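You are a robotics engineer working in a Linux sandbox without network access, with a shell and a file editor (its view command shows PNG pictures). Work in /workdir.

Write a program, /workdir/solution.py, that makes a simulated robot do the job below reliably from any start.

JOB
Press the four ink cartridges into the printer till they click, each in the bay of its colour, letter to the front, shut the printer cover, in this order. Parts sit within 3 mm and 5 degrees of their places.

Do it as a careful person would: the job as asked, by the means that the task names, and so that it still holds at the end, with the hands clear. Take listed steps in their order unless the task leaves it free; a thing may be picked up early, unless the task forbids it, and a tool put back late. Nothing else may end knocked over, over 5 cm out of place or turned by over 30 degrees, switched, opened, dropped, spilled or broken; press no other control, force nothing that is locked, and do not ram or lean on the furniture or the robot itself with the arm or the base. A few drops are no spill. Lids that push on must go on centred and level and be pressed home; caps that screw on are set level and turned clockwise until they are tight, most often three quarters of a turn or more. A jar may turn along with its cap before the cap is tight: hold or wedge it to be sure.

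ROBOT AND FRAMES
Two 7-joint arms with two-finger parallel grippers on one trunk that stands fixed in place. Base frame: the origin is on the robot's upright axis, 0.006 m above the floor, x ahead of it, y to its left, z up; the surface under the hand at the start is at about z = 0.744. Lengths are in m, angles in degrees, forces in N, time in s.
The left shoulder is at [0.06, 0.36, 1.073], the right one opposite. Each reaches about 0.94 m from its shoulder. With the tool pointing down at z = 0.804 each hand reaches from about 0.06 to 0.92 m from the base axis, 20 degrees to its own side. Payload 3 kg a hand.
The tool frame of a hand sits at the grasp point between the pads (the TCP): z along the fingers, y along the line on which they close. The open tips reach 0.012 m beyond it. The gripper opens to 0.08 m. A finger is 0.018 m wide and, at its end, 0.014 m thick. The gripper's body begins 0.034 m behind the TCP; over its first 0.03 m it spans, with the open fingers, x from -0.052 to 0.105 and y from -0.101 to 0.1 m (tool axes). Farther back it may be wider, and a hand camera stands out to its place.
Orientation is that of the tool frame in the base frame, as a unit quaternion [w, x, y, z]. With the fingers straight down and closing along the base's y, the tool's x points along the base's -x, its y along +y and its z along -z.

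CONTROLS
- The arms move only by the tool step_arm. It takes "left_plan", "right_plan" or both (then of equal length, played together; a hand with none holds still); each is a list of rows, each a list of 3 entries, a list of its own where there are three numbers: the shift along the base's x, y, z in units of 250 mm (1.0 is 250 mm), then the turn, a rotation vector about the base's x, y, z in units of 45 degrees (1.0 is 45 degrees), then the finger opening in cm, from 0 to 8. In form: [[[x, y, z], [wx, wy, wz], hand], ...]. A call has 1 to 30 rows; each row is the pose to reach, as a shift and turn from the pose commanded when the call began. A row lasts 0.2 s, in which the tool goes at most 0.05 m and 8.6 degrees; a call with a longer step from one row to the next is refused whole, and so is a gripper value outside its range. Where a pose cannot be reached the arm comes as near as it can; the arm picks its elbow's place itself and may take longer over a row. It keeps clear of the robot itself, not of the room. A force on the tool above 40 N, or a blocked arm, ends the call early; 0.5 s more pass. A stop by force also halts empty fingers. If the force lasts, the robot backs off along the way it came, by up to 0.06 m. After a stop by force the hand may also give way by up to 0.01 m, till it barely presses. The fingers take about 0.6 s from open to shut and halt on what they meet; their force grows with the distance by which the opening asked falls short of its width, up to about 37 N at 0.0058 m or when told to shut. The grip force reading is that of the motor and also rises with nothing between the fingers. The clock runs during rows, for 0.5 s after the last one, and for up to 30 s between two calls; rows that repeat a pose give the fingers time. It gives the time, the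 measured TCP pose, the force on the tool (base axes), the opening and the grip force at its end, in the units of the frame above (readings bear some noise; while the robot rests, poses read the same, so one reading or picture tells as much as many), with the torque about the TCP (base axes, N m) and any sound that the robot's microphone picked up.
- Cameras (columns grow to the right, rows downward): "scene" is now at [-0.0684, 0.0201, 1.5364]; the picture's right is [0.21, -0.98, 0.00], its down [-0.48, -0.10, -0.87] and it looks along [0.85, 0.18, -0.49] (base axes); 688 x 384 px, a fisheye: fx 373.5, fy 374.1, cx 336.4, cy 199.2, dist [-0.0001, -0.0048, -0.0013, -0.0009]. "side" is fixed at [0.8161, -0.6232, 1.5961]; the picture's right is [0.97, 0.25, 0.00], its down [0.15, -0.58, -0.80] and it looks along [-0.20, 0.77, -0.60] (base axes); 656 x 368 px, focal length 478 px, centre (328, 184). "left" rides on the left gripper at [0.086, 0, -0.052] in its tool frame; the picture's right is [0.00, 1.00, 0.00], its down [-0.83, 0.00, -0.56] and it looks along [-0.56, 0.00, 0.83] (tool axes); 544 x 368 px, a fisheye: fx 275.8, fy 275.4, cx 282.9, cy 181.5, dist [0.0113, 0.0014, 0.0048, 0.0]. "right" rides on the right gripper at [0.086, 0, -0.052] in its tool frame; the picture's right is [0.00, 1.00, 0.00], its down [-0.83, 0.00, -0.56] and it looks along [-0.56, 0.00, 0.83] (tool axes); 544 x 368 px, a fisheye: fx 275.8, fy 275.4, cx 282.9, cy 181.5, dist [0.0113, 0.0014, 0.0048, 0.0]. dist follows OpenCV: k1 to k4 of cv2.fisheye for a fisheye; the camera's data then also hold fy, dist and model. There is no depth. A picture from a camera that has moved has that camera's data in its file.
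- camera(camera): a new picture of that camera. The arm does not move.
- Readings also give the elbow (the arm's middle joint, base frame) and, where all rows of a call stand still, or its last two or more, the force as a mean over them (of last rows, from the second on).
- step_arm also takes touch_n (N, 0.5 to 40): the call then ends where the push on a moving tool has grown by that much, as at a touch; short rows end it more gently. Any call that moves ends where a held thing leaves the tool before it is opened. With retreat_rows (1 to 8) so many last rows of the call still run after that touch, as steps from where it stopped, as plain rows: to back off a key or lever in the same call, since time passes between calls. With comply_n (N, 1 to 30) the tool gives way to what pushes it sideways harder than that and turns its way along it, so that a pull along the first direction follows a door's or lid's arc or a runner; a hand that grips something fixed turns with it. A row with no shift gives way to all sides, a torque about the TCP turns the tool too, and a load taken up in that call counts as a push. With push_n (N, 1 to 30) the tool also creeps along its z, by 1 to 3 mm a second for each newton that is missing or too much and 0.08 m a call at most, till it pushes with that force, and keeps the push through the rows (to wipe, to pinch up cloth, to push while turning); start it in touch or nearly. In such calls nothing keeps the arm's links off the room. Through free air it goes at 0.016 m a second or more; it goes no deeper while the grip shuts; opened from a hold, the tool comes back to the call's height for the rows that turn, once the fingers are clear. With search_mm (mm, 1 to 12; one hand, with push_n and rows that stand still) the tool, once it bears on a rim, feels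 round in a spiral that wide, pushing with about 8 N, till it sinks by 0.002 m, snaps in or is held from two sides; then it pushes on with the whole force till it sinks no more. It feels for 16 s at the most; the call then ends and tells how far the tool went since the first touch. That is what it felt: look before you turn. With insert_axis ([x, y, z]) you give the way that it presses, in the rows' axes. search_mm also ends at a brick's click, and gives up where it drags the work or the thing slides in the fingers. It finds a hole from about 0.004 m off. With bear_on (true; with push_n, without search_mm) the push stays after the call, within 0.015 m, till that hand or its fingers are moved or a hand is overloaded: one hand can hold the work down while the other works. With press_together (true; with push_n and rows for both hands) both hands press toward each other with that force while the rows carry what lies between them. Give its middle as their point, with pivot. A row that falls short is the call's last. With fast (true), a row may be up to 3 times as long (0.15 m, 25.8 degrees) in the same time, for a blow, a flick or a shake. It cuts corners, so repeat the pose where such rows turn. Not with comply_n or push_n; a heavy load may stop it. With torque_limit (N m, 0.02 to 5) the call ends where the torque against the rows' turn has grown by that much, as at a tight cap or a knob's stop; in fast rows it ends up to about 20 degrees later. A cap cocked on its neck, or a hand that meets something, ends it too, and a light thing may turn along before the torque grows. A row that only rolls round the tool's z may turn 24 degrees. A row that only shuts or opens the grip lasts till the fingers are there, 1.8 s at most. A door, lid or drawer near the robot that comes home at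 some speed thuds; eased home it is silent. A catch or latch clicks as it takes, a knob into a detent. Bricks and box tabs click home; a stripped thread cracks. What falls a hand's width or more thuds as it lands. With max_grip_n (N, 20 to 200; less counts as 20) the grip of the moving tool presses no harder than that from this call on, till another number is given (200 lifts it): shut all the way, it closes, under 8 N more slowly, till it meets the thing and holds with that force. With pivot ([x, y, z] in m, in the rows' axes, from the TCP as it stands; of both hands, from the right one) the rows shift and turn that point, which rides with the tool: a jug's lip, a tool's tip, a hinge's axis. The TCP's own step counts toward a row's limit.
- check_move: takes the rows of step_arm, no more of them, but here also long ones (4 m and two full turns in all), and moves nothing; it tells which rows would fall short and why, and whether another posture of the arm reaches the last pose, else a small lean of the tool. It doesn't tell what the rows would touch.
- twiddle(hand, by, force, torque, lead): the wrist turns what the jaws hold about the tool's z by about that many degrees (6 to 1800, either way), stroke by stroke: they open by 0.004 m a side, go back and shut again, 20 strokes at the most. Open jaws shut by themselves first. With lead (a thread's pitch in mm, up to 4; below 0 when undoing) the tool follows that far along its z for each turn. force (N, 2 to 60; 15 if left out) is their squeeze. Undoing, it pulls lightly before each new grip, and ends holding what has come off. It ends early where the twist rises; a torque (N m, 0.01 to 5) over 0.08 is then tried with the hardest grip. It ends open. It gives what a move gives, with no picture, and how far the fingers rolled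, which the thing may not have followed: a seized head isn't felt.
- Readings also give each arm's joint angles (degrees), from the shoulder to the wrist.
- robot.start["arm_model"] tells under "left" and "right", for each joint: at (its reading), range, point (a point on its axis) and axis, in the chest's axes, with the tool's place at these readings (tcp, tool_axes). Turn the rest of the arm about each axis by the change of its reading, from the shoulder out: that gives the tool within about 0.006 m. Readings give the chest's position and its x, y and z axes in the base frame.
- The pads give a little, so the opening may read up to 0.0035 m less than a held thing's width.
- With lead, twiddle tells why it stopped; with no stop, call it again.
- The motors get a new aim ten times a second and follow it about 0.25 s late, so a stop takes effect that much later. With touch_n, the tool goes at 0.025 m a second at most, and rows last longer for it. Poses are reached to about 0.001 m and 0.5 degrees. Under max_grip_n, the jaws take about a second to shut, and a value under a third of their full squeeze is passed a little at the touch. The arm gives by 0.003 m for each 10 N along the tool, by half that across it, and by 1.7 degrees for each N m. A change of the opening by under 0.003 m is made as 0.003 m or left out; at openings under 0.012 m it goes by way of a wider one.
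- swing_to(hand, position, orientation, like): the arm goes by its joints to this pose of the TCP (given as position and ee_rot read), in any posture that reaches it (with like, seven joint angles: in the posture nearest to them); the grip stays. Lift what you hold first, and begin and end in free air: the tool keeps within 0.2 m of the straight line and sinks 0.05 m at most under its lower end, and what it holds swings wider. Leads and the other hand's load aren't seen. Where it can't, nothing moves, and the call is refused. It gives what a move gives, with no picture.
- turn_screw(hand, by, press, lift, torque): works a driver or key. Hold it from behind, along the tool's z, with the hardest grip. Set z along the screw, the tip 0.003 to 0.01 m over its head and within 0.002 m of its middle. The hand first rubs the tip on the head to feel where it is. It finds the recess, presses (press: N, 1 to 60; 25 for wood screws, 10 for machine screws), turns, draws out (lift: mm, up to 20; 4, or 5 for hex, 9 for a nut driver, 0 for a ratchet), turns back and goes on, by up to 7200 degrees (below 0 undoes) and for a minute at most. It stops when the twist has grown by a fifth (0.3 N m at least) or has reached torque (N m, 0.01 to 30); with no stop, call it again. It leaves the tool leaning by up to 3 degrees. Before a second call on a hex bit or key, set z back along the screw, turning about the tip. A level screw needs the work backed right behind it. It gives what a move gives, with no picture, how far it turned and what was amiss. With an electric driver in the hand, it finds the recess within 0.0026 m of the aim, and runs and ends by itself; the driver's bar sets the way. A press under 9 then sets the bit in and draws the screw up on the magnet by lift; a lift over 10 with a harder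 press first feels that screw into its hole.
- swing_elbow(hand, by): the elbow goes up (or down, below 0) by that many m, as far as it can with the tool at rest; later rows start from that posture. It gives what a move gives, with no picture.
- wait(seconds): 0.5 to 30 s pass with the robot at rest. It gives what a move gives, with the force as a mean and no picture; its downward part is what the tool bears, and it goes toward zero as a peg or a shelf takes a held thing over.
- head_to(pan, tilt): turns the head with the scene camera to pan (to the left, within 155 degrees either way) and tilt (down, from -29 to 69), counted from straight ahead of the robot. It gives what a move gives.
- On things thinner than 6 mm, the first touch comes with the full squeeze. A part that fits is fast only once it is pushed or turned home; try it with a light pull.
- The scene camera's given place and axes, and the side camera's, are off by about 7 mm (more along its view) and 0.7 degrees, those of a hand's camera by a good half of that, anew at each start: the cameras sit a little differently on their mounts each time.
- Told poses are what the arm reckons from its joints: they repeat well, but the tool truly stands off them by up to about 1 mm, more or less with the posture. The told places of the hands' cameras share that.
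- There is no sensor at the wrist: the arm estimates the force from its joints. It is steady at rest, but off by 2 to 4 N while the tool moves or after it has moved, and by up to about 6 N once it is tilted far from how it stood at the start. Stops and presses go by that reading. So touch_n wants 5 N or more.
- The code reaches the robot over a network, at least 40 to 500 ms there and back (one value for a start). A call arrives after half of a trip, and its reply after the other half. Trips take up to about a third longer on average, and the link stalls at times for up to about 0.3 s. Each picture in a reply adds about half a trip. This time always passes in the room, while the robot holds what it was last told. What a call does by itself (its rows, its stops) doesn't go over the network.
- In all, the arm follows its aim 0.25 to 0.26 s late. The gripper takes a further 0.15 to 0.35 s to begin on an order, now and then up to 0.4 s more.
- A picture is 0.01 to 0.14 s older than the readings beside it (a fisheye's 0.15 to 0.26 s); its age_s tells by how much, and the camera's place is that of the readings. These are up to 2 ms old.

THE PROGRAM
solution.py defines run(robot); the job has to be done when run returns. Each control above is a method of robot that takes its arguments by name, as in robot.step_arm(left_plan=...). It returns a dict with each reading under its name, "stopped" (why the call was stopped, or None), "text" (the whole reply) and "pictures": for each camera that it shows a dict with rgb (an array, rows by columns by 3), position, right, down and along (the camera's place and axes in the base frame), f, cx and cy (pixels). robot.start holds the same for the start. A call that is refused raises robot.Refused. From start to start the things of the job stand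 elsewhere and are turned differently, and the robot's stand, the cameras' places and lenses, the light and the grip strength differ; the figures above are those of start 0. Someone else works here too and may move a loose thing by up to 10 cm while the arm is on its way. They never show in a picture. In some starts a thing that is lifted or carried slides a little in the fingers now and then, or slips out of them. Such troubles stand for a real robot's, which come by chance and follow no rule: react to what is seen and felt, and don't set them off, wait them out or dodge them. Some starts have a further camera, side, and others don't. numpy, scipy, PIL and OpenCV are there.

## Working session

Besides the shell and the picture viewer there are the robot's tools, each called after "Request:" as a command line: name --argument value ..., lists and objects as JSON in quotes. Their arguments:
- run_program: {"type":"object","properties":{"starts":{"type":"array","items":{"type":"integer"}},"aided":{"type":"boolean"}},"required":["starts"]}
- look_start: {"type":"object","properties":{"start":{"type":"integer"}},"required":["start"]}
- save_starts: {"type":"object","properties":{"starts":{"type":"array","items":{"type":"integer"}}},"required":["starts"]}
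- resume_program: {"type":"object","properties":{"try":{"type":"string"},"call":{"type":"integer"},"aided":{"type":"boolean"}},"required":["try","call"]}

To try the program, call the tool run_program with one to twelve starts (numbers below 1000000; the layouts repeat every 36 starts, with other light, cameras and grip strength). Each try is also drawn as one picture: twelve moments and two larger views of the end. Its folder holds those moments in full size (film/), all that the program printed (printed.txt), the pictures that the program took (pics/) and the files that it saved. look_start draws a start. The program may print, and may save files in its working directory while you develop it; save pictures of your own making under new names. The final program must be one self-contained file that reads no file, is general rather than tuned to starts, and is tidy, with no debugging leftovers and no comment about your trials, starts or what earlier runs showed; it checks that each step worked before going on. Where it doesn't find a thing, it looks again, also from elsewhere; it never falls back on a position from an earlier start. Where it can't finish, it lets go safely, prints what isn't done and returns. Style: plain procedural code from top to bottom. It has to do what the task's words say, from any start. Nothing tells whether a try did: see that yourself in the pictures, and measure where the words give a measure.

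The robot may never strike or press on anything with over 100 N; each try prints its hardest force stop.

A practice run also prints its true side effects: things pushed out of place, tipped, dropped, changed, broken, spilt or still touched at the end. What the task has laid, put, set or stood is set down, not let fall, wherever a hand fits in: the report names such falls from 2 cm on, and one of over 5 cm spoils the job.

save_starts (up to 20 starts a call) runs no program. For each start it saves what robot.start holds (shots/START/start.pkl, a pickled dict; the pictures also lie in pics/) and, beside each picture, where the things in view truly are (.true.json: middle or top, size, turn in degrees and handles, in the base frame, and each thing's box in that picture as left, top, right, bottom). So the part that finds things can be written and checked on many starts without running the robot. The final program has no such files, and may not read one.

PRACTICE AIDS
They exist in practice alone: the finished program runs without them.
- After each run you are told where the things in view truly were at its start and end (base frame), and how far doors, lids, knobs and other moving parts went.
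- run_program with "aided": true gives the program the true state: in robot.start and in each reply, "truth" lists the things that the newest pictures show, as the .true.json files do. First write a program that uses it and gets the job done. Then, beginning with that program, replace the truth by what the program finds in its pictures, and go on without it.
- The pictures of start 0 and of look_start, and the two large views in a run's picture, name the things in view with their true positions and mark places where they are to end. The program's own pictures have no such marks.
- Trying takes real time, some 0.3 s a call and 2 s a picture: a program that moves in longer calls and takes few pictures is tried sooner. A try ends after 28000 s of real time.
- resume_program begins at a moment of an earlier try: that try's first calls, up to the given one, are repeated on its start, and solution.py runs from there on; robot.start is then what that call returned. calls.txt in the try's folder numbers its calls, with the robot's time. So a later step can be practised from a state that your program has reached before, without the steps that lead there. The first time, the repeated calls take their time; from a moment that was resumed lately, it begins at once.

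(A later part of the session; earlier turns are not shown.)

```bash
cd /workdir && ls && wc -l src/*.py && cat build.sh
```

```text
ba0.py
ba1.py
ba2.py
ba3.py
ba4.py
ba5.pkl
ba5.py
build.sh
cam.py
dev.py
fg.py
lib0.py
mont.py
mount0.npy
pics
runs
shots
show.py
sim0.py
sim1.py
solution.py
src
start0
summ.py
t1.py
t10.py
t11.py
t2.py
t3.py
t4.py
t5.py
t6.py
t7.py
t8.py
t9.py
top.py
v
   93 src/a_head.py
  138 src/b_arm.py
  152 src/c_see.py
  109 src/d_find.py
   99 src/e_way.py
   63 src/f_look.py
  104 src/g_plan.py
   45 src/x_collect.py
   17 src/y_debug.py
    6 src/z_survey.py
  826 total
#!/bin/bash
# ./build.sh            final program;  ./build.sh y_debug z_x   with development parts
cd /workdir; cat src/[a-w]_*.py > solution.py; for f in "$@"; do cat src/$f.py >> solution.py; done; python -m pyflakes solution.py 2>/dev/null; python -c "import solution"; wc -l solution.py
```

```bash
cd /workdir && cat src/a_head.py src/b_arm.py
```

```text
"""Press four ink cartridges into the bays of their colours, then shut the printer cover.

Lengths are in metres and angles in degrees. A pose is a pair (position, 3x3 axes).
Printer frame: origin in the middle of the cover's hinge, x to the back, y to the left, z up.
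Cartridge frame: origin in the middle of the body, axes like the printer's when it sits in its bay.
"""
import itertools

import cv2
import numpy as np
from scipy.spatial.transform import Rotation

X, Y, Z = np.eye(3)
DOWN = np.diag([-1.0, 1.0, -1.0])       # fingers down, hand camera toward the robot
SIDE = {"left": 1, "right": -1}

# The robot.
TIP = 0.012                             # finger tips beyond the TCP
LENS = np.array([0.0866, 0.0, -0.052])  # hand camera in the tool frame, as drawn
LENS_AXES = Rotation.from_euler("xyz", [-34.2, 0, 90], degrees=True).as_matrix()

DESK = 0.75                             # rough height of the desk, only to begin looking

# The printer.
HINGE_HEIGHT = 0.139                    # over the desk
CARRIAGE = np.array([-0.0734, -0.051, -0.042])   # top of the carriage, amid the four bays
BAY_Y = {"black": 0.039, "cyan": 0.013, "magenta": -0.013, "yellow": -0.039}
LABEL_X = -0.0335                       # colour labels, from the middle of the bays
SEATED = 0.031                          # top of a latched cartridge over the carriage
COVER_LENGTH = 0.151
COVER_HALF_WIDTH = 0.138
TAB_LENGTH = 0.166

# The cartridges.
HALF = np.array([0.0225, 0.0077, 0.028])
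LABEL_MIDDLE = 0.008                    # the white label on the top, behind the middle
CHAMFER = 0.0015                        # round the foot
HOLDER_FLOOR = 0.005                    # a cartridge in the holder stands this much over the desk

# Weights of red, green and blue that bring out each colour.
BRIGHT = np.ones(3) / 3
INK = {"black": -BRIGHT, "cyan": np.array([-1, 0.5, 0.5]),
       "magenta": np.array([0.5, -1, 0.5]), "yellow": np.array([0.5, 0.5, -1])}


class Trouble(Exception):
    """A step cannot be done."""


# ---------------------------------------------------------------- geometry

def turn(axis, degrees):
    return Rotation.from_rotvec(np.asarray(axis, float) * degrees, degrees=True).as_matrix()


def turn_vector(axes):
    return Rotation.from_matrix(axes).as_rotvec(degrees=True)


def unit(vector):
    return vector / (np.linalg.norm(vector, axis=-1, keepdims=True) + 1e-12)


def heading(vector):
    return np.degrees(np.arctan2(vector[..., 1], vector[..., 0]))


def compose(outer, inner):
    return outer[0] + outer[1] @ inner[0], outer[1] @ inner[1]


def invert(pose):
    return -pose[0] @ pose[1], pose[1].T


def shifted(pose, shift):
    return pose[0] + shift, pose[1]


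def place(pose, points):
    """Points of the pose's own frame, in the outer frame."""
    return pose[0] + np.asarray(points, float) @ pose[1].T


def local(pose, points):
    """Points of the outer frame, in the pose's own frame."""
    return (np.asarray(points, float) - pose[0]) @ pose[1]


def grid(*ranges):
    return np.array(list(itertools.product(*ranges)), float)


# ---------------------------------------------------------------- the arms

def shoulder(job, hand):
    return job["chest"] + job["arms"][hand]["point"][0]


def arm_chain(job, hand, angles):
    """For rows of joint angles: the joints' points and axes, the TCP and the tool's axes."""
    arm = job["arms"][hand]
    spin = np.tile(np.eye(3), (len(angles), 1, 1))
    shift = np.tile(job["chest"], (len(angles), 1))
    points, axes = [], []
    for point, axis, change in zip(arm["point"], arm["axis"], (angles - arm["at"]).T):
        points.append(spin @ point + shift)
        axes.append(spin @ axis)
        spin = spin @ turn(np.outer(change, axis), 1)
        shift = points[-1] - spin @ point
    return np.stack(points, 1), np.stack(axes, 1), spin @ arm["tcp"] + shift, spin @ arm["tool_axes"].T


def arm_postures(job, hand, poses):
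    """Elbow-up joint angles for tool poses, the joints' points, and which poses are well within reach."""
    goal = np.array([pose[0] for pose in poses])
    goal_axes = np.array([pose[1] for pose in poses])
    bearing = heading(goal - shoulder(job, hand))
    angles = np.tile([0.0, 25.0, 0.0, 95.0, 0.0, 60.0, 0.0], (len(poses), 1))
    angles[:, 0] = -SIDE[hand] * bearing
    angles[:, 6] = SIDE[hand] * (heading(goal_axes[:, :, 1]) - 90 - bearing)
    upright = np.array([0, 0, 0.3, 0, 0.1, 0, 0])
    for step in range(30):
        points, axes, tcp, tool = arm_chain(job, hand, angles)
        miss = np.hstack([goal - tcp, 0.2 * np.radians(turn_vector(goal_axes @ tool.transpose(0, 2, 1)))])
        slopes = np.concatenate([np.cross(axes, tcp[:, None] - points), 0.2 * axes], 2)
        ease = -np.radians(angles) * upright * (step < 22)
        rest = miss - np.einsum("nj,njk->nk", ease, slopes)
        normal = slopes.transpose(0, 2, 1) @ slopes + 2e-4 * np.eye(6)
        change = np.degrees(ease + (slopes @ np.linalg.solve(normal, rest[..., None]))[..., 0])
        angles += change / np.maximum(1, np.abs(change).max(1, keepdims=True) / 20)
    angles[:, 6] = (angles[:, 6] + 225) % 360 - 225
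    low, high = job["arms"][hand]["range"].T
    good = (np.linalg.norm(miss, axis=1) < 0.002) & (angles[:, 3] > 46) & (np.abs(angles[:, 2]) < 50)
    return angles, points, good & np.all((angles > low + 8) & (angles < high - 8), 1)


def tool_pose(job, hand):
    w, x, y, z = job["reading"][hand + "_ee_rot"]
    return np.array(job["reading"][hand + "_position"]), Rotation.from_quat([x, y, z, w]).as_matrix()


def grip_width(job, hand):
    return job["reading"][hand + "_grip_width"]


def note(job, reply):
    job["reading"] = reply
    job["heard"] += str(reply.get("heard") or "")


def settle(job):
    note(job, job["robot"].wait(seconds=0.6))


def follow(job, hand, poses, **options):
    """Lead the tool through poses, one a row. Returns why it was stopped, or None."""
    for first in range(0, len(poses), 30):
        position, axes = job["aim"][hand]
        part = poses[first:first + 30]
        rows = [[((p - position) / 0.25).tolist(), (turn_vector(a @ axes.T) / 45).tolist(),
                 100 * job["opening"][hand]] for p, a in part]
        note(job, job["robot"].step_arm(**{hand + "_plan": rows}, **options))
        stopped = job["reading"]["stopped"]
        job["aim"][hand] = part[-1]
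        if stopped or "push_n" in options or np.linalg.norm(tool_pose(job, hand)[0] - part[-1][0]) > 0.012:
            settle(job)
            job["aim"][hand] = tool_pose(job, hand)
            return stopped or (None if "push_n" in options else "the arm fell short")
    return None


def straight(start, goal, speed):
    """Evenly spaced row poses along the straight way from start to goal."""
    shift, spin = goal[0] - start[0], turn_vector(goal[1] @ start[1].T)
    count = int(max(np.linalg.norm(shift) / (0.2 * speed), np.linalg.norm(spin) / 7) + 1)
    return [(start[0] + shift * k / count, turn(spin, k / count) @ start[1]) for k in range(1, count + 1)]


def move(job, hand, goal, speed=0.1, **options):
    return follow(job, hand, straight(job["aim"][hand], goal, speed), **options)


def lift(job, hand, height, speed=0.06):
    return move(job, hand, shifted(job["aim"][hand], height * Z), speed)


def trim(job, hand):
    """Nudge the tool until it reads as being where it was sent."""
    goal = job["aim"][hand]
    for _ in range(3):
        settle(job)
        position, axes = tool_pose(job, hand)
        if np.linalg.norm(position - goal[0]) < 0.0006 and np.linalg.norm(turn_vector(axes @ goal[1].T)) < 0.4:
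            return
        job["aim"][hand] = position, axes
        move(job, hand, goal)


def set_fingers(job, hand, opening):
    if opening != job["opening"][hand]:
        job["opening"][hand] = opening
        follow(job, hand, [job["aim"][hand]] * 3)


def swinging(job, hand, start, goal):
    """Row poses from start to goal that turn the hand the way round which its last joint allows."""
    ends = []
    for position, axes in (start, goal):
        pointing = -axes[:, 2]
        lean = unit(np.cross(Z, pointing)) * np.degrees(np.arccos(np.clip(pointing[2], -1, 1)))
        middle = heading(position - shoulder(job, hand)) - 45 * SIDE[hand]
        yaw = heading((turn(lean, -1) @ axes)[:, 1]) - 90
        ends.append(np.r_[position, lean, middle + (yaw - middle + 180) % 360 - 180])
    change = ends[1] - ends[0]
    count = int(max(np.linalg.norm(change[:3]) / 0.035, np.linalg.norm(change[3:]) / 6.5) + 1)
    rows = [ends[0] + change * k / count for k in range(1, count + 1)]
    return [(row[:3], turn(row[3:6], 1) @ turn(Z, row[6]) @ DOWN) for row in rows]


def new_job(robot):
    start = robot.start
    job = {"robot": robot, "reading": start, "heard": "", "chest": np.array(start["chest position"]),
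           "arms": {hand: {key: np.array(value) for key, value in start["arm_model"][hand].items()} for hand in SIDE},
           "opening": {hand: 0.08 for hand in SIDE}, "mount": {hand: (LENS, LENS_AXES) for hand in SIDE},
           "printer": None, "cover": [100, 110, 120, 130], "cartridges": {}, "held": None, "out": None,
           "ruled out": {colour: [] for colour in BAY_Y}, "shots": []}
    job["aim"] = {hand: tool_pose(job, hand) for hand in SIDE}
    return job
```

```bash
cd /workdir && cat src/c_see.py src/d_find.py
```

```text
# ---------------------------------------------------------------- fitting outlines to pictures

def develop(job, hand, picture, tool, width):
    """A hand camera's picture, white-balanced, with the pose of the tool and of the camera."""
    rgb = cv2.GaussianBlur(picture["rgb"].astype(np.float32), (0, 0), 0.7)
    rgb /= np.percentile(rgb, 75, axis=(0, 1)).astype(np.float32)
    return {"rgb": rgb, "lens": picture, "tool": tool, "width": width, "camera": compose(tool, job["mount"][hand])}


def photograph(job, hand):
    settle(job)
    picture = job["robot"].camera(camera=hand)["pictures"][hand]
    return develop(job, hand, picture, tool_pose(job, hand), grip_width(job, hand))


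def project(shot, points):
    """Pixels of points of the base frame in a fisheye picture."""
    lens, seen = shot["lens"], local(shot["camera"], points)
    off_axis = np.hypot(seen[..., 0], seen[..., 1]) + 1e-12
    angle = np.arctan2(off_axis, seen[..., 2])
    scale = angle * np.polyval([*lens["dist"][::-1], 1], angle ** 2) / off_axis
    return seen[..., :2] * scale[..., None] * [lens["f"], lens["fy"]] + [lens["cx"], lens["cy"]]


def sample(image, pixels, outside=0):
    """The image's values at a two-dimensional array of pixels."""
    return cv2.remap(image, pixels.astype(np.float32), None, cv2.INTER_LINEAR, borderValue=(outside,) * 3)


def edge(start, end, inward, facing, contrast, rim=False):
    """Samples along an edge. Going inward, the colour changes by contrast. A rim counts only as a silhouette."""
    count = max(3, int(np.linalg.norm(np.subtract(end, start)) / 0.003))
    points = np.linspace(start, end, 2 * count + 1)[1::2]
    return np.hstack([points, np.tile(np.r_[inward, facing, contrast, rim], (count, 1))])


def rectangle(middle, half, facing, contrast, rim=False):
    """The four edges of a rectangle that is square to the axes."""
    first, second = np.eye(3)[np.abs(facing) < 0.5]
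    sides = [(sign * across, along) for across, along in ((first, second), (second, first)) for sign in (1, -1)]
    return np.vstack([edge(middle - (inward + along) * half, middle - (inward - along) * half,
                           inward, facing, contrast, rim) for inward, along in sides])


def visible(shot, pose, edges):
    toward = unit(local(pose, shot["camera"][0]) - edges[:, :3])
    shown = ((np.sum(toward * edges[:, 6:9], 1) > 0.3 * (1 - edges[:, 12]))
             & (np.sum(toward * edges[:, 3:6], 1) > edges[:, 12] - 1))
    pixels = project(shot, place(pose, edges[:, :3]))
    return edges[shown & np.all((pixels > 8) & (pixels < np.array(shot["rgb"].shape[1::-1]) - 8), 1)]


def nudged(pose, change):
    return compose(pose, (change[:3], turn(change[3:], 1)))


def edge_misses(shot, pose, edges, reach):
    """How far each edge sample lies from the picture's edge, how clear that is, and how the pose moves it."""
    points, inward = edges[:, :3], edges[:, 3:6]
    pixels = project(shot, place(pose, points))
    along = project(shot, place(pose, points + 1e-4 * np.cross(inward, edges[:, 6:9]))) - pixels
    across = unit(along[:, ::-1] * [1, -1])
    across *= np.sign(np.sum(across * (project(shot, place(pose, points + 1e-4 * inward)) - pixels), 1))[:, None]
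    steps = np.arange(-reach - 1.5, reach + 1.6, 0.5)
    colours = sample(shot["rgb"], pixels[:, None] + steps[:, None] * across[:, None])
    level = np.einsum("nsc,nc->ns", colours, edges[:, 9:12])
    rise = level[:, 4:] - level[:, :-4]
    best = 1 + np.argmax((rise * np.exp(-0.5 * (steps[2:-2] / reach) ** 2))[:, 1:-1], 1)
    before, peak, after = (rise[np.arange(len(rise)), best + k] for k in (-1, 0, 1))
    miss = steps[best + 2] + np.clip(0.25 * (after - before) / np.maximum(2 * peak - before - after, 1e-6), -1, 1)
    clear = np.clip(peak / (0.03 + 0.1 * colours.mean((1, 2))) - 0.3, 0, 1)
    slopes = [np.sum((project(shot, place(nudged(pose, step), points)) - pixels) * across, 1) / 1e-5
              for step in 1e-5 * np.eye(6)]
    return miss, clear, np.stack(slopes, 1)


def fit(shots, edges, pose, spread, reaches):
    """Refine a pose, known to within spread (shifts, then turns), seeking its edges within reaches of pixels.

    Returns the pose and the share of the edges that the pictures bear out.
    """
    change, support = np.zeros(6), 0.0
    for reach in reaches:
        now = nudged(pose, change)
        shown = [(shot, visible(shot, now, edges)) for shot in shots]
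        found = [edge_misses(shot, now, part, reach) for shot, part in shown if len(part)]
        if not found:
            return pose, 0.0
        miss, clear, slopes = (np.concatenate(part) for part in zip(*found))
        stiffness, step = np.diag(4 / np.square(spread)), np.zeros(6)
        for tolerance in (reach, reach / 2, reach / 4):
            weighted = slopes.T * clear / (1 + ((miss - slopes @ step) / tolerance) ** 2)
            step = np.linalg.solve(weighted @ slopes + stiffness, weighted @ miss - stiffness @ change)
        change += step
        support = np.mean(clear * (np.abs(miss - slopes @ step) < 1.2))
    return nudged(pose, change), support


def agreement(shots, edges, positions, axes, gap):
    """For each position: the edge samples whose two sides, gap apart, show the contrast, less those that don't."""
    total = np.zeros(len(positions))
    points, inward, facing = (edges[:, k:k + 3] @ axes.T for k in (0, 3, 6))
    step = unit(inward - edges[:, 12:] * facing) * gap / 2
    for shot in shots:
        toward = unit(shot["camera"][0] - positions)
        shown = (toward @ facing.T > 0.3 * (1 - edges[:, 12])) & (toward @ inward.T > edges[:, 12] - 1)
        used = shown.any(0)
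        if used.any():
            inner, outer = (sample(shot["rgb"], project(shot, positions[:, None] + side[used]), np.nan)
                            for side in (points + step, points - step))
            rise = np.sum((inner - outer) * edges[used, 9:12], 2) / (0.04 + 0.12 * (inner + outer) @ BRIGHT)
            total += np.nansum((np.tanh(rise) - 0.25) * shown[:, used], 1)
    return total


def best_poses(shots, edges, positions, orientations, gap, count=1):
    """Of all pairs of a position and an orientation, those that agree best with the pictures."""
    scores = np.array([agreement(shots, edges, positions, axes, gap) for axes in orientations])
    best = []
    while len(best) < count and np.isfinite(scores).any():
        row, column = np.unravel_index(scores.argmax(), scores.shape)
        best.append((positions[column], orientations[row]))
        scores[:, np.linalg.norm(positions - positions[column], axis=1) < 0.011] = -np.inf
    return best


def finger_edges(width):
    """The outline of the dark finger pads, in the tool frame."""
    edges = []
    for side in (1, -1):
        back, front = side * (width / 2 + 0.009), side * (width / 2 + 0.001)
        edges += [edge([0.009, back, -0.005], [0.009, back, 0.01], -side * Y, X, -BRIGHT),
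                  edge([0.009, back, -0.005], [-0.009, back, -0.005], -side * Y, -Z, -BRIGHT),
                  edge([0.009, back, 0.01], [0.009, front, 0.01], -Z, X, -BRIGHT),
                  edge([-0.009, back, -0.005], [-0.009, front, -0.005], X, -Z, -BRIGHT)]
    return np.vstack(edges)


def calibrate(job, hand, shots):
    """Find how the camera sits on the hand from the fingers in its pictures. Returns whether they were seen."""
    mount, edges = job["mount"][hand], finger_edges(shots[0]["width"])
    views = [dict(shot, camera=mount) for shot in shots]
    fingers, = best_poses(views, edges, grid(*[np.arange(-0.014, 0.0141, 0.001)] * 3), [np.eye(3)], 0.002)
    fingers, support = fit(views, edges, fingers, [0.005] * 3 + [0.5] * 3, (3, 2, 2, 2))
    if support < 0.5:
        return False
    job["mount"][hand] = compose(invert(fingers), mount)
    for shot in shots:
        shot["camera"] = compose(shot["tool"], job["mount"][hand])
    return True


# ---------------------------------------------------------------- finding things in pictures

def inked(shots, positions, colour):
    """Which positions have this colour close by in most of the pictures that show them."""
    levels = []
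    for shot in shots:
        ink = cv2.dilate(shot["rgb"] @ INK[colour].astype(np.float32), np.ones((7, 7)))
        levels.append(sample(ink, project(shot, positions)[None], np.nan)[0])
    levels = np.array(levels) - (-0.55 if colour == "black" else 0.15)
    return (levels > 0).sum(0) > (levels < 0).sum(0)


def turned(axes, axis, angles):
    return [turn(axis, angle) @ axes for angle in angles]


def carriage_edges():
    """The colour labels and the dark mouths of the bays, from the middle of the magenta label."""
    edges = []
    for colour, y in BAY_Y.items():
        label = (y - BAY_Y["magenta"]) * Y
        edges += [rectangle(label, [0.009, 0.011, 0], Z, BRIGHT),
                  rectangle(label, [0.0077, 0.0097, 0], Z, INK[colour]),
                  rectangle(label - LABEL_X * X, [0.023, 0.008, 0], Z, -2 * BRIGHT)]
    return np.vstack(edges)


def find_carriage(shot):
    """The pose of the magenta label on the carriage, and the share of the carriage's edges borne out."""
    spots = grid(np.arange(0.45, 1.0, 0.004), np.arange(-0.65, 0.25, 0.004), [DESK + HINGE_HEIGHT + CARRIAGE[2]])
    edges = carriage_edges()
    guesses = best_poses([shot], edges[::2], spots[inked([shot], spots, "magenta")],
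                         turned(np.eye(3), Z, range(-32, 33, 4)), 0.005, 3)
    fits = [fit([shot], edges, guess, [0.01] * 3 + [0.1, 0.1, 5], (3, 2, 2, 2)) for guess in guesses]
    return max(fits, key=lambda result: result[1], default=(None, 0.0))


def cartridge_edges(colour):
    """The body's silhouette, the white letter plate on its front and, counting thrice, the white label on its top."""
    rims = np.vstack([rectangle(facing * HALF, HALF, facing, INK[colour], True) for facing in (X, -X, Y, -Y, Z, -Z)])
    rims[:, 2] = np.maximum(rims[:, 2], CHAMFER - HALF[2])
    beside_label = (rims[:, 2] > HALF[2] - 0.003) & (rims[:, 0] > -0.007)
    paper = np.maximum(-INK[colour], -0.2)
    plate = rectangle([-HALF[0], 0, 0.015], [0, 0.0064, 0.0064], -X, paper)
    label = rectangle([LABEL_MIDDLE, 0, HALF[2]], [0.0127, 0.0065, 0], Z, paper)
    return np.vstack([rims[~beside_label], plate, label, label, label])


def right_way_round(shots, edges, pose):
    """Of the poses with the same silhouette or the same place of the label, the one that agrees best."""
    alike = [pose] + [compose(pose, (np.zeros(3), turn(axis, 180))) for axis in (X, Y, Z)]
    alike.append(compose(pose, (2 * LABEL_MIDDLE * X, turn(Z, 180))))
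    return max(alike, key=lambda other: agreement(shots, edges, other[0][None], other[1], 0.003)[0])


def half_height(axes):
    return np.abs(axes[2]) @ HALF


def refine_resting(shots, edges, pose, reach):
    """Fit a resting cartridge within reach of a guess. Returns its pose and the share of its edges borne out."""
    steps = np.linspace(-reach, reach, int(reach / 0.0008))
    pose, = best_poses(shots, edges[::2], pose[0] + grid(steps, steps, [0]),
                       turned(pose[1], Z, range(-12, 13, 4)), 0.003)
    upward = np.abs(pose[1][2])
    spread = np.r_[0.006 - 0.005 * upward, 0.1 + 8 * upward]
    pose, _ = fit(shots, edges, pose, spread, (3, 2))
    return fit(shots, edges, right_way_round(shots, edges, pose), spread, (3, 2, 2))


def find_cartridge(job, colour):
    """The likeliest pose of a cartridge, resting on any face on the desk or in the holder, or None."""
    spots = grid(np.arange(-0.46, 0.12, 0.005), np.arange(-0.36, 0.7, 0.005), [-HINGE_HEIGHT])
    spots = place(job["printer"], spots[(spots[:, 0] < -0.16) | (np.abs(spots[:, 1]) > 0.18)])
    for position in [pose[0] for pose in job["cartridges"].values()] + job["ruled out"][colour]:
        spots = spots[np.linalg.norm((spots - position)[:, :2], axis=1) > 0.022]
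    shots, edges, found = job["shots"], cartridge_edges(colour), []
    for rest, trust in ((np.eye(3), 1), (turn(X, 90), 1), (turn(Y, 90), 0.5), (turn(X, 180), 0.5)):
        middles = spots + (half_height(rest) + 0.7 * HOLDER_FLOOR * (rest[2, 2] == 1)) * Z
        for guess in best_poses(shots, edges[::3], middles[inked(shots, middles, colour)],
                                turned(rest, Z, range(0, 360, 15)), 0.005, 3):
            pose, support = refine_resting(shots, edges, guess, 0.005)
            found.append((trust * support * agreement(shots, edges, pose[0][None], pose[1], 0.003)[0], pose))
    merit, pose = max(found, key=lambda result: result[0], default=(0, None))
    job["dev"] = found
    return pose if merit > 12 else None


def find_held(shot, colour, held):
    """The pose of a held cartridge in the tool's frame, near the one expected, or None."""
    view, edges = dict(shot, camera=compose(invert(shot["tool"]), shot["camera"])), cartridge_edges(colour)
    steps = np.arange(-0.014, 0.0141, 0.0014)
    held, = best_poses([view], edges[::2], held[0] + grid(steps, [0], steps), turned(held[1], Y, range(-32, 33, 4)), 0.002)
    closing = np.abs(held[1][1])
    spread = np.r_[0.005 - 0.004 * closing, 0.3 + 8 * closing]
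    held, _ = fit([view], edges, held, spread, (4, 3))
    held, support = fit([view], edges, right_way_round([view], edges, held), spread, (3, 2, 2))
    LOG("held", colour, held[0] * 1000, turn_vector(held[1] @ DOWN), round(support, 2))
    return held if support > 0.4 else None


def cluttered(shots, points):
    """Which points no picture shows against the bare desk, so that something may stand there."""
    free = np.zeros(len(points), bool)
    for shot in shots:
        free |= sample(shot["bare"], project(shot, points)[None])[0] > 0.5
    return ~free
```

```bash
cd /workdir && cat src/e_way.py src/f_look.py src/g_plan.py src/y_debug.py src/z_survey.py
```

```text
# ---------------------------------------------------------------- keeping clear

def box_points(low, high):
    """Points on the surface of a box."""
    points = grid(*[np.linspace(a, b, int(abs(b - a) / 0.014) + 2) for a, b in zip(low, high)])
    return points[np.any(np.isclose(points, low) | np.isclose(points, high), 1)]


def hand_points(opening):
    """Points on the hand in the tool frame: body, plug box, camera, its stalk, wrist and fingers."""
    boxes = [([-0.022, -0.103, -0.12], [0.022, 0.103, -0.034]), ([-0.052, -0.035, -0.09], [-0.025, 0.035, -0.044]),
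             ([0.075, -0.02, -0.085], [0.107, 0.02, -0.05]), ([0.025, -0.01, -0.1], [0.075, 0.01, -0.075]),
             ([-0.06, -0.06, -0.25], [0.06, 0.06, -0.12])]
    for side in (1, -1):
        inner = side * opening / 2
        boxes += [([-0.009, inner, -0.006], [0.009, inner + side * 0.014, TIP]),
                  ([-0.009, inner + side * 0.015, -0.034], [0.009, inner + side * 0.026, -0.021])]
    return np.vstack([box_points(low, high) for low, high in boxes])


def cover_pose(job, angle):
    """The cover's frame: the printer's, turned with the cover, which reaches out along its -x."""
    return compose(job["printer"], (np.zeros(3), turn(Y, angle)))


def obstacles(job, spared=None):
    """Boxes to keep out of, margins included, as pairs of a pose and half sizes."""
    boxes = [(compose(job["printer"], ([-0.03, 0, -0.07], np.eye(3))), [0.138, 0.185, 0.075]),
             (compose(job["printer"], ([0, 0, -HINGE_HEIGHT - 0.1], np.eye(3))), [1, 1, 0.101])]
    for angle in job["cover"]:
        boxes.append((compose(cover_pose(job, angle), ([-TAB_LENGTH / 2, 0, 0], np.eye(3))), [0.095, 0.15, 0.016]))
    return boxes + [(pose, HALF + 0.001) for colour, pose in job["cartridges"].items() if colour != spared]


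def is_clear(boxes, points):
    return not any(np.all(np.abs(local(pose, points)) < half, -1).any() for pose, half in boxes)


def can_take(job, hand, poses, points, boxes):
    """Which tool poses the arm reaches with the given points of the hand, and its wrist, clear of the boxes."""
    angles, joints, good = arm_postures(job, hand, poses)
    wide = [(pose, np.add(half, 0.06)) for pose, half in boxes]
    for k in np.flatnonzero(good):
        good[k] = is_clear(boxes, place(poses[k], points)) and is_clear(wide, joints[k, 3:])
    return good, angles


def route(job, hand, start, goal, points, boxes):
    """Row poses that go up, across and down to the goal without touching anything, or None."""
    front = place(job["printer"], [-0.27, 0.08, 0])
    for height in job["printer"][0][2] + np.array([0.0, 0.04, 0.08, 0.14, 0.22]):
        ends = [shifted(pose, max(0, height - place(pose, points)[:, 2].min()) * Z) for pose in (start, goal)]
        direct = swinging(job, hand, *ends)
        bent = [shifted(pose, np.sin(np.pi * (k + 1) / len(direct)) * (front - pose[0]) * [0.7, 0.7, 0])
                for k, pose in enumerate(direct)]
        for across in (direct, bent):
            rows = [start]
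            for pose in [ends[0], *across, goal]:
                rows += straight(rows[-1], pose, 0.18)
            good, angles = can_take(job, hand, rows[1:], points, boxes)
            if good[3:].all() and np.abs(np.diff(angles, axis=0)).max() < 30:
                return rows[1:]
    return None


def travel(job, hand, goal):
    """Take the hand, and what it holds, through free air to the goal."""
    other = "left" if hand == "right" else "right"
    if job["out"] == other:
        park(job, other)
    points, held = hand_points(job["opening"][hand]), job["held"]
    if held:
        points = np.vstack([points, place(held, box_points(-HALF, HALF))])
    start = job["aim"][hand]
    rows = route(job, hand, start, goal, points, obstacles(job)) if job["printer"] else swinging(job, hand, start, goal)
    if rows is None:
        raise Trouble(f"no free way for the {hand} hand")
    job["out"] = hand
    stopped = follow(job, hand, rows)
    if stopped:
        raise Trouble(f"the {hand} hand was stopped on its way ({stopped})")


def park(job, hand):
    travel(job, hand, (shoulder(job, hand) + [0.33, 0.04 * SIDE[hand], 0.06], DOWN))
    job["out"] = None


def viewpoint(job, hand, target, height):
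    """A tool pose within reach whose camera looks at the target from that far above it."""
    bearing = turn(Z, heading(target - shoulder(job, hand)))
    poses = []
    for back in np.arange(0.2 * height, 0.5, 0.03):
        axes = bearing @ turn(Y, 22 - np.degrees(np.arctan2(back, height))) @ DOWN
        poses.append((target + height * Z - back * bearing[:, 0] - axes @ LENS, axes))
    good, _ = can_take(job, hand, poses, hand_points(0.08), obstacles(job) if job["printer"] else [])
    return poses[good.argmax()] if good.any() else None


# ---------------------------------------------------------------- looking round

def desk_view(shot):
    """The picture without the rows in which the fingers stand, and with a mask of the bare desk."""
    rgb = shot["rgb"][:int(project(shot, place(shot["tool"], [0.009, 0.04, TIP]))[1])]
    bright = rgb.mean(2)
    smooth = cv2.morphologyEx(bright, cv2.MORPH_GRADIENT, np.ones((3, 3))) < 0.1
    bare = (smooth & (bright > 0.55) & (np.ptp(rgb, axis=2) < 0.15)).astype(np.float32)
    return dict(shot, rgb=rgb, bare=cv2.morphologyEx(bare, cv2.MORPH_OPEN, np.ones((15, 15))))


def find_printer(job):
    """Find the carriage from high up, then measure it from close by."""
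    park(job, "left")
    to_label = CARRIAGE + [LABEL_X, BAY_Y["magenta"], 0], np.eye(3)
    for x, y in ((0.7, -0.25), (0.7, -0.1), (0.7, -0.4), (0.55, -0.25), (0.85, -0.25)):
        job["printer"] = None
        travel(job, "right", viewpoint(job, "right", np.array([x, y, DESK + 0.1]), 0.36))
        shots = [photograph(job, "right")]
        label, support = find_carriage(shots[0]) if calibrate(job, "right", shots) else (None, 0)
        if support < 0.6:
            continue
        job["printer"] = compose(label, invert(to_label))
        for height in (0.1, 0.025):
            travel(job, "right", compose(job["printer"], ([-0.085, CARRIAGE[1], height], DOWN)))
            shots.append(photograph(job, "right"))
        calibrate(job, "right", shots)
        label, support = fit(shots[1:], carriage_edges(), label, [0.01] * 3 + [0.05, 0.05, 5], (8, 5, 3, 2, 2))
        if support > 0.6:
            job["printer"] = place(label, -to_label[0]), turn(Z, heading(label[1][:, 0]))
            return
    raise Trouble("the printer's carriage was not found")


def survey(job, targets, height):
    """Pictures of places on the desk, given in the printer's frame, each by the nearer hand."""
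    shots = {hand: [] for hand in SIDE}
    for x, y in targets:
        hand = "left" if y > 0.1 else "right"
        pose = viewpoint(job, hand, place(job["printer"], [x, y, -HINGE_HEIGHT]), height)
        if pose:
            travel(job, hand, pose)
            set_fingers(job, hand, 0.08)
            shots[hand].append(photograph(job, hand))
    if shots["left"] and not calibrate(job, "left", shots["left"]):
        raise Trouble("the left camera does not see the fingers")
    job["shots"] = [desk_view(shot) for hand in SIDE for shot in shots[hand]]


def look_for(job, colours):
    """Find these cartridges, looking from ever more places."""
    near = [(-0.12, 0.23), (-0.12, 0.4), (-0.25, 0.27)]
    wide = [(-0.3, -0.15), (-0.3, 0.08), (-0.28, 0.25), (-0.3, 0.45), (-0.1, 0.55), (-0.05, 0.3)]
    for targets, height in ((near, 0.28), (wide, 0.33)):
        missing = [colour for colour in reversed(colours) if colour not in job["cartridges"]]
        if missing:
            survey(job, targets, height)
        for colour in missing:
            pose = find_cartridge(job, colour)
            if pose:
                job["cartridges"][colour] = pose


# ---------------------------------------------------------------- choosing grips

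def desk_height(job):
    return job["printer"][0][2] - HINGE_HEIGHT


def bay_pose(job, colour, depth):
    """The pose of a cartridge whose foot is this deep in its bay."""
    return compose(job["printer"], (CARRIAGE + [0, BAY_Y[colour], HALF[2] - depth], np.eye(3)))


def fits_bay(hand, held):
    """Whether the right hand has the cartridge by the top of its wide faces, letter toward the camera."""
    return (hand == "right" and np.linalg.norm(turn_vector(held[1] @ DOWN)) < 13
            and np.all(np.abs(place(held, HALF[2] * Z)) < [0.012, 0.003, 0.007]))


def opening_for(held):
    return 2 * np.abs(held[1][1]) @ HALF + 0.009


def grips(job, pose):
    """Tool poses that take a resting cartridge from above, with the quarter turn that each is meant to give it."""
    found = []
    level = np.flatnonzero(np.abs(pose[1][2]) < 0.7)
    for closing, lengthwise in (level, level[::-1]):
        for sign, lean in grid((1, -1), (0, 12, -12, 24, -24, 36, -36)):
            across = unit(sign * pose[1][:, closing] * [1, 1, 0])
            axes = turn(across, lean) @ np.stack([np.cross(Z, across), across, -Z], 1)
            lowest = np.abs(axes[2]) @ [0.009, 0, TIP]
            top = np.r_[pose[0][:2], max(pose[0][2] + half_height(pose[1]), desk_height(job) + lowest + 0.003)]
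            found.append(((top, axes), 0))
            if abs(lean) > 20:
                toward_hand = -unit(axes[:, 2] * [1, 1, 0])
                found.append(((top + (HALF[lengthwise] - 0.011) * toward_hand, axes), -90 * np.sign(lean)))
    return found


def clutter_cost(job, points):
    """A measure of how much of the hand may be among other things on the desk."""
    heights = points[:, 2] - desk_height(job)
    if heights.min() > 0.08:
        return 0.0
    low = heights < 0.08
    return np.where(heights[low] < 0.025, 0.3, 0.02) @ cluttered(job["shots"], points[low])


def free_spot(job, colour):
    """A bare place on the desk in front of the printer, which both hands reach well."""
    spots = place(job["printer"], grid(np.arange(-0.4, -0.27, 0.02), np.arange(-0.1, 0.45, 0.02), [-HINGE_HEIGHT]))
    patch = grid(*[np.arange(-0.06, 0.061, 0.02)] * 2, [0.01])
    costs = np.linalg.norm(spots[:, :2] - [0.45, 0], axis=1)
    costs += cluttered(job["shots"], (spots[:, None] + patch).reshape(-1, 3)).reshape(len(spots), -1).mean(1) * 3
    others = [pose[0] for other, pose in job["cartridges"].items() if other != colour]
    for position in others + list(place(job["printer"], grid([-0.16], np.arange(-0.18, 0.19, 0.04), [0]))):
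        costs += np.maximum(0, 0.17 - np.linalg.norm((spots - position)[:, :2], axis=1))
    return spots[costs.argmin()]


def resting_place(job, hand, colour, held, axes, spot):
    """A pose at the spot, with the same face down as axes, in which the hand can leave the cartridge, or None."""
    level = turn(np.cross(unit(np.round(axes[2]) @ axes.T), Z), np.degrees(1)) @ axes
    poses = [(spot + half_height(level) * Z, spun) for spun in turned(level, Z, range(0, 360, 15))]
    tools = [compose(pose, invert(held)) for pose in poses]
    points = hand_points(opening_for(held))
    good, angles = can_take(job, hand, tools, points, obstacles(job, colour))
    costs = [clutter_cost(job, place(tools[k], points)) + np.abs(angles[k, [2, 4]]).sum() / 200
             + np.abs(angles[k, 6] + 45) / 600 + np.linalg.norm(turn_vector(poses[k][1])) / 400
             if good[k] else np.inf for k in range(len(poses))]
    return poses[np.argmin(costs)] if good.any() else None


def moves_left(axes):
    """How often a cartridge must still be picked up when it rests like this on the free desk."""
    return 2 - round(axes[2, 2])


def choose_grip(job, colour):
    """The hand, the tool pose and the quarter turn that bring the cartridge nearest to its bay."""
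    pose, spot, options = job["cartridges"][colour], free_spot(job, colour), []
    for hand in SIDE:
        tools, rolls = zip(*grips(job, pose))
        reached, angles = can_take(job, hand, tools, np.zeros((0, 3)), [])
        for tool, roll, joints in itertools.compress(zip(tools, rolls, angles), reached):
            held = compose(invert(tool), pose)
            points = place(tool, hand_points(opening_for(held)))
            if not is_clear(obstacles(job, colour), points):
                continue
            lean = np.degrees(np.arccos(np.clip(-tool[1][2, 2], -1, 1)))
            direct = lean < 1 and fits_bay(hand, held)
            cost = 0 if direct else moves_left(turn(tool[1][:, 1], roll) @ pose[1])
            cost += clutter_cost(job, points) + lean / 150 + max(0, 65 - joints[3]) / 100
            cost += abs(joints[6] + 45) / 2000 + 0.05 * (hand != "right") + 0.05 * (abs(held[1][1, 1]) < 0.5)
            cost += 2 * sum(np.allclose(tool[0], tried[0], atol=0.008) and np.allclose(tool[1], tried[1], atol=0.1)
                            for tried in job["failed grips"])
            options.append((cost, hand, tool, roll, direct))
    for cost, hand, tool, roll, direct in sorted(options, key=lambda option: option[0]):
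        held = compose(invert(tool), pose)
        if direct or resting_place(job, hand, colour, held, turn(tool[1][:, 1], roll) @ pose[1], spot):
            LOG("grip", colour, hand, round(cost, 2), roll, direct, held[1].round(1).tolist())
            return hand, tool, roll
    raise Trouble(f"no hand can take the {colour} cartridge where it is")


# ---------------------------------------------------------------- development only
import pickle, inspect, time
np.set_printoptions(precision=1, suppress=True, linewidth=200)
_count = [0]
_photograph = photograph
def LOG(*a):
    with open('log.txt', 'a') as f: print(*a, file=f)
def photograph(job, hand):
    shot = _photograph(job, hand)
    who = inspect.stack()[1].function
    pickle.dump({'pic': shot['lens'], 'pose': shot['tool'], 'w': shot['width'], 'hand': hand, 'truth': job['robot'].__dict__.get('_t'),
                 'job': {k: v for k, v in job.items() if k not in ('robot', 'shots', 'reading')}},
                open(f'{_count[0]:02d}_{who}.pkl', 'wb'))
    _count[0] += 1
    return shot

def run(robot):
    job = new_job(robot)
    find_printer(job)
    survey(job, [(-0.12, 0.23), (-0.12, 0.4), (-0.28, 0.27)], 0.28)
    park(job, "left")
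```

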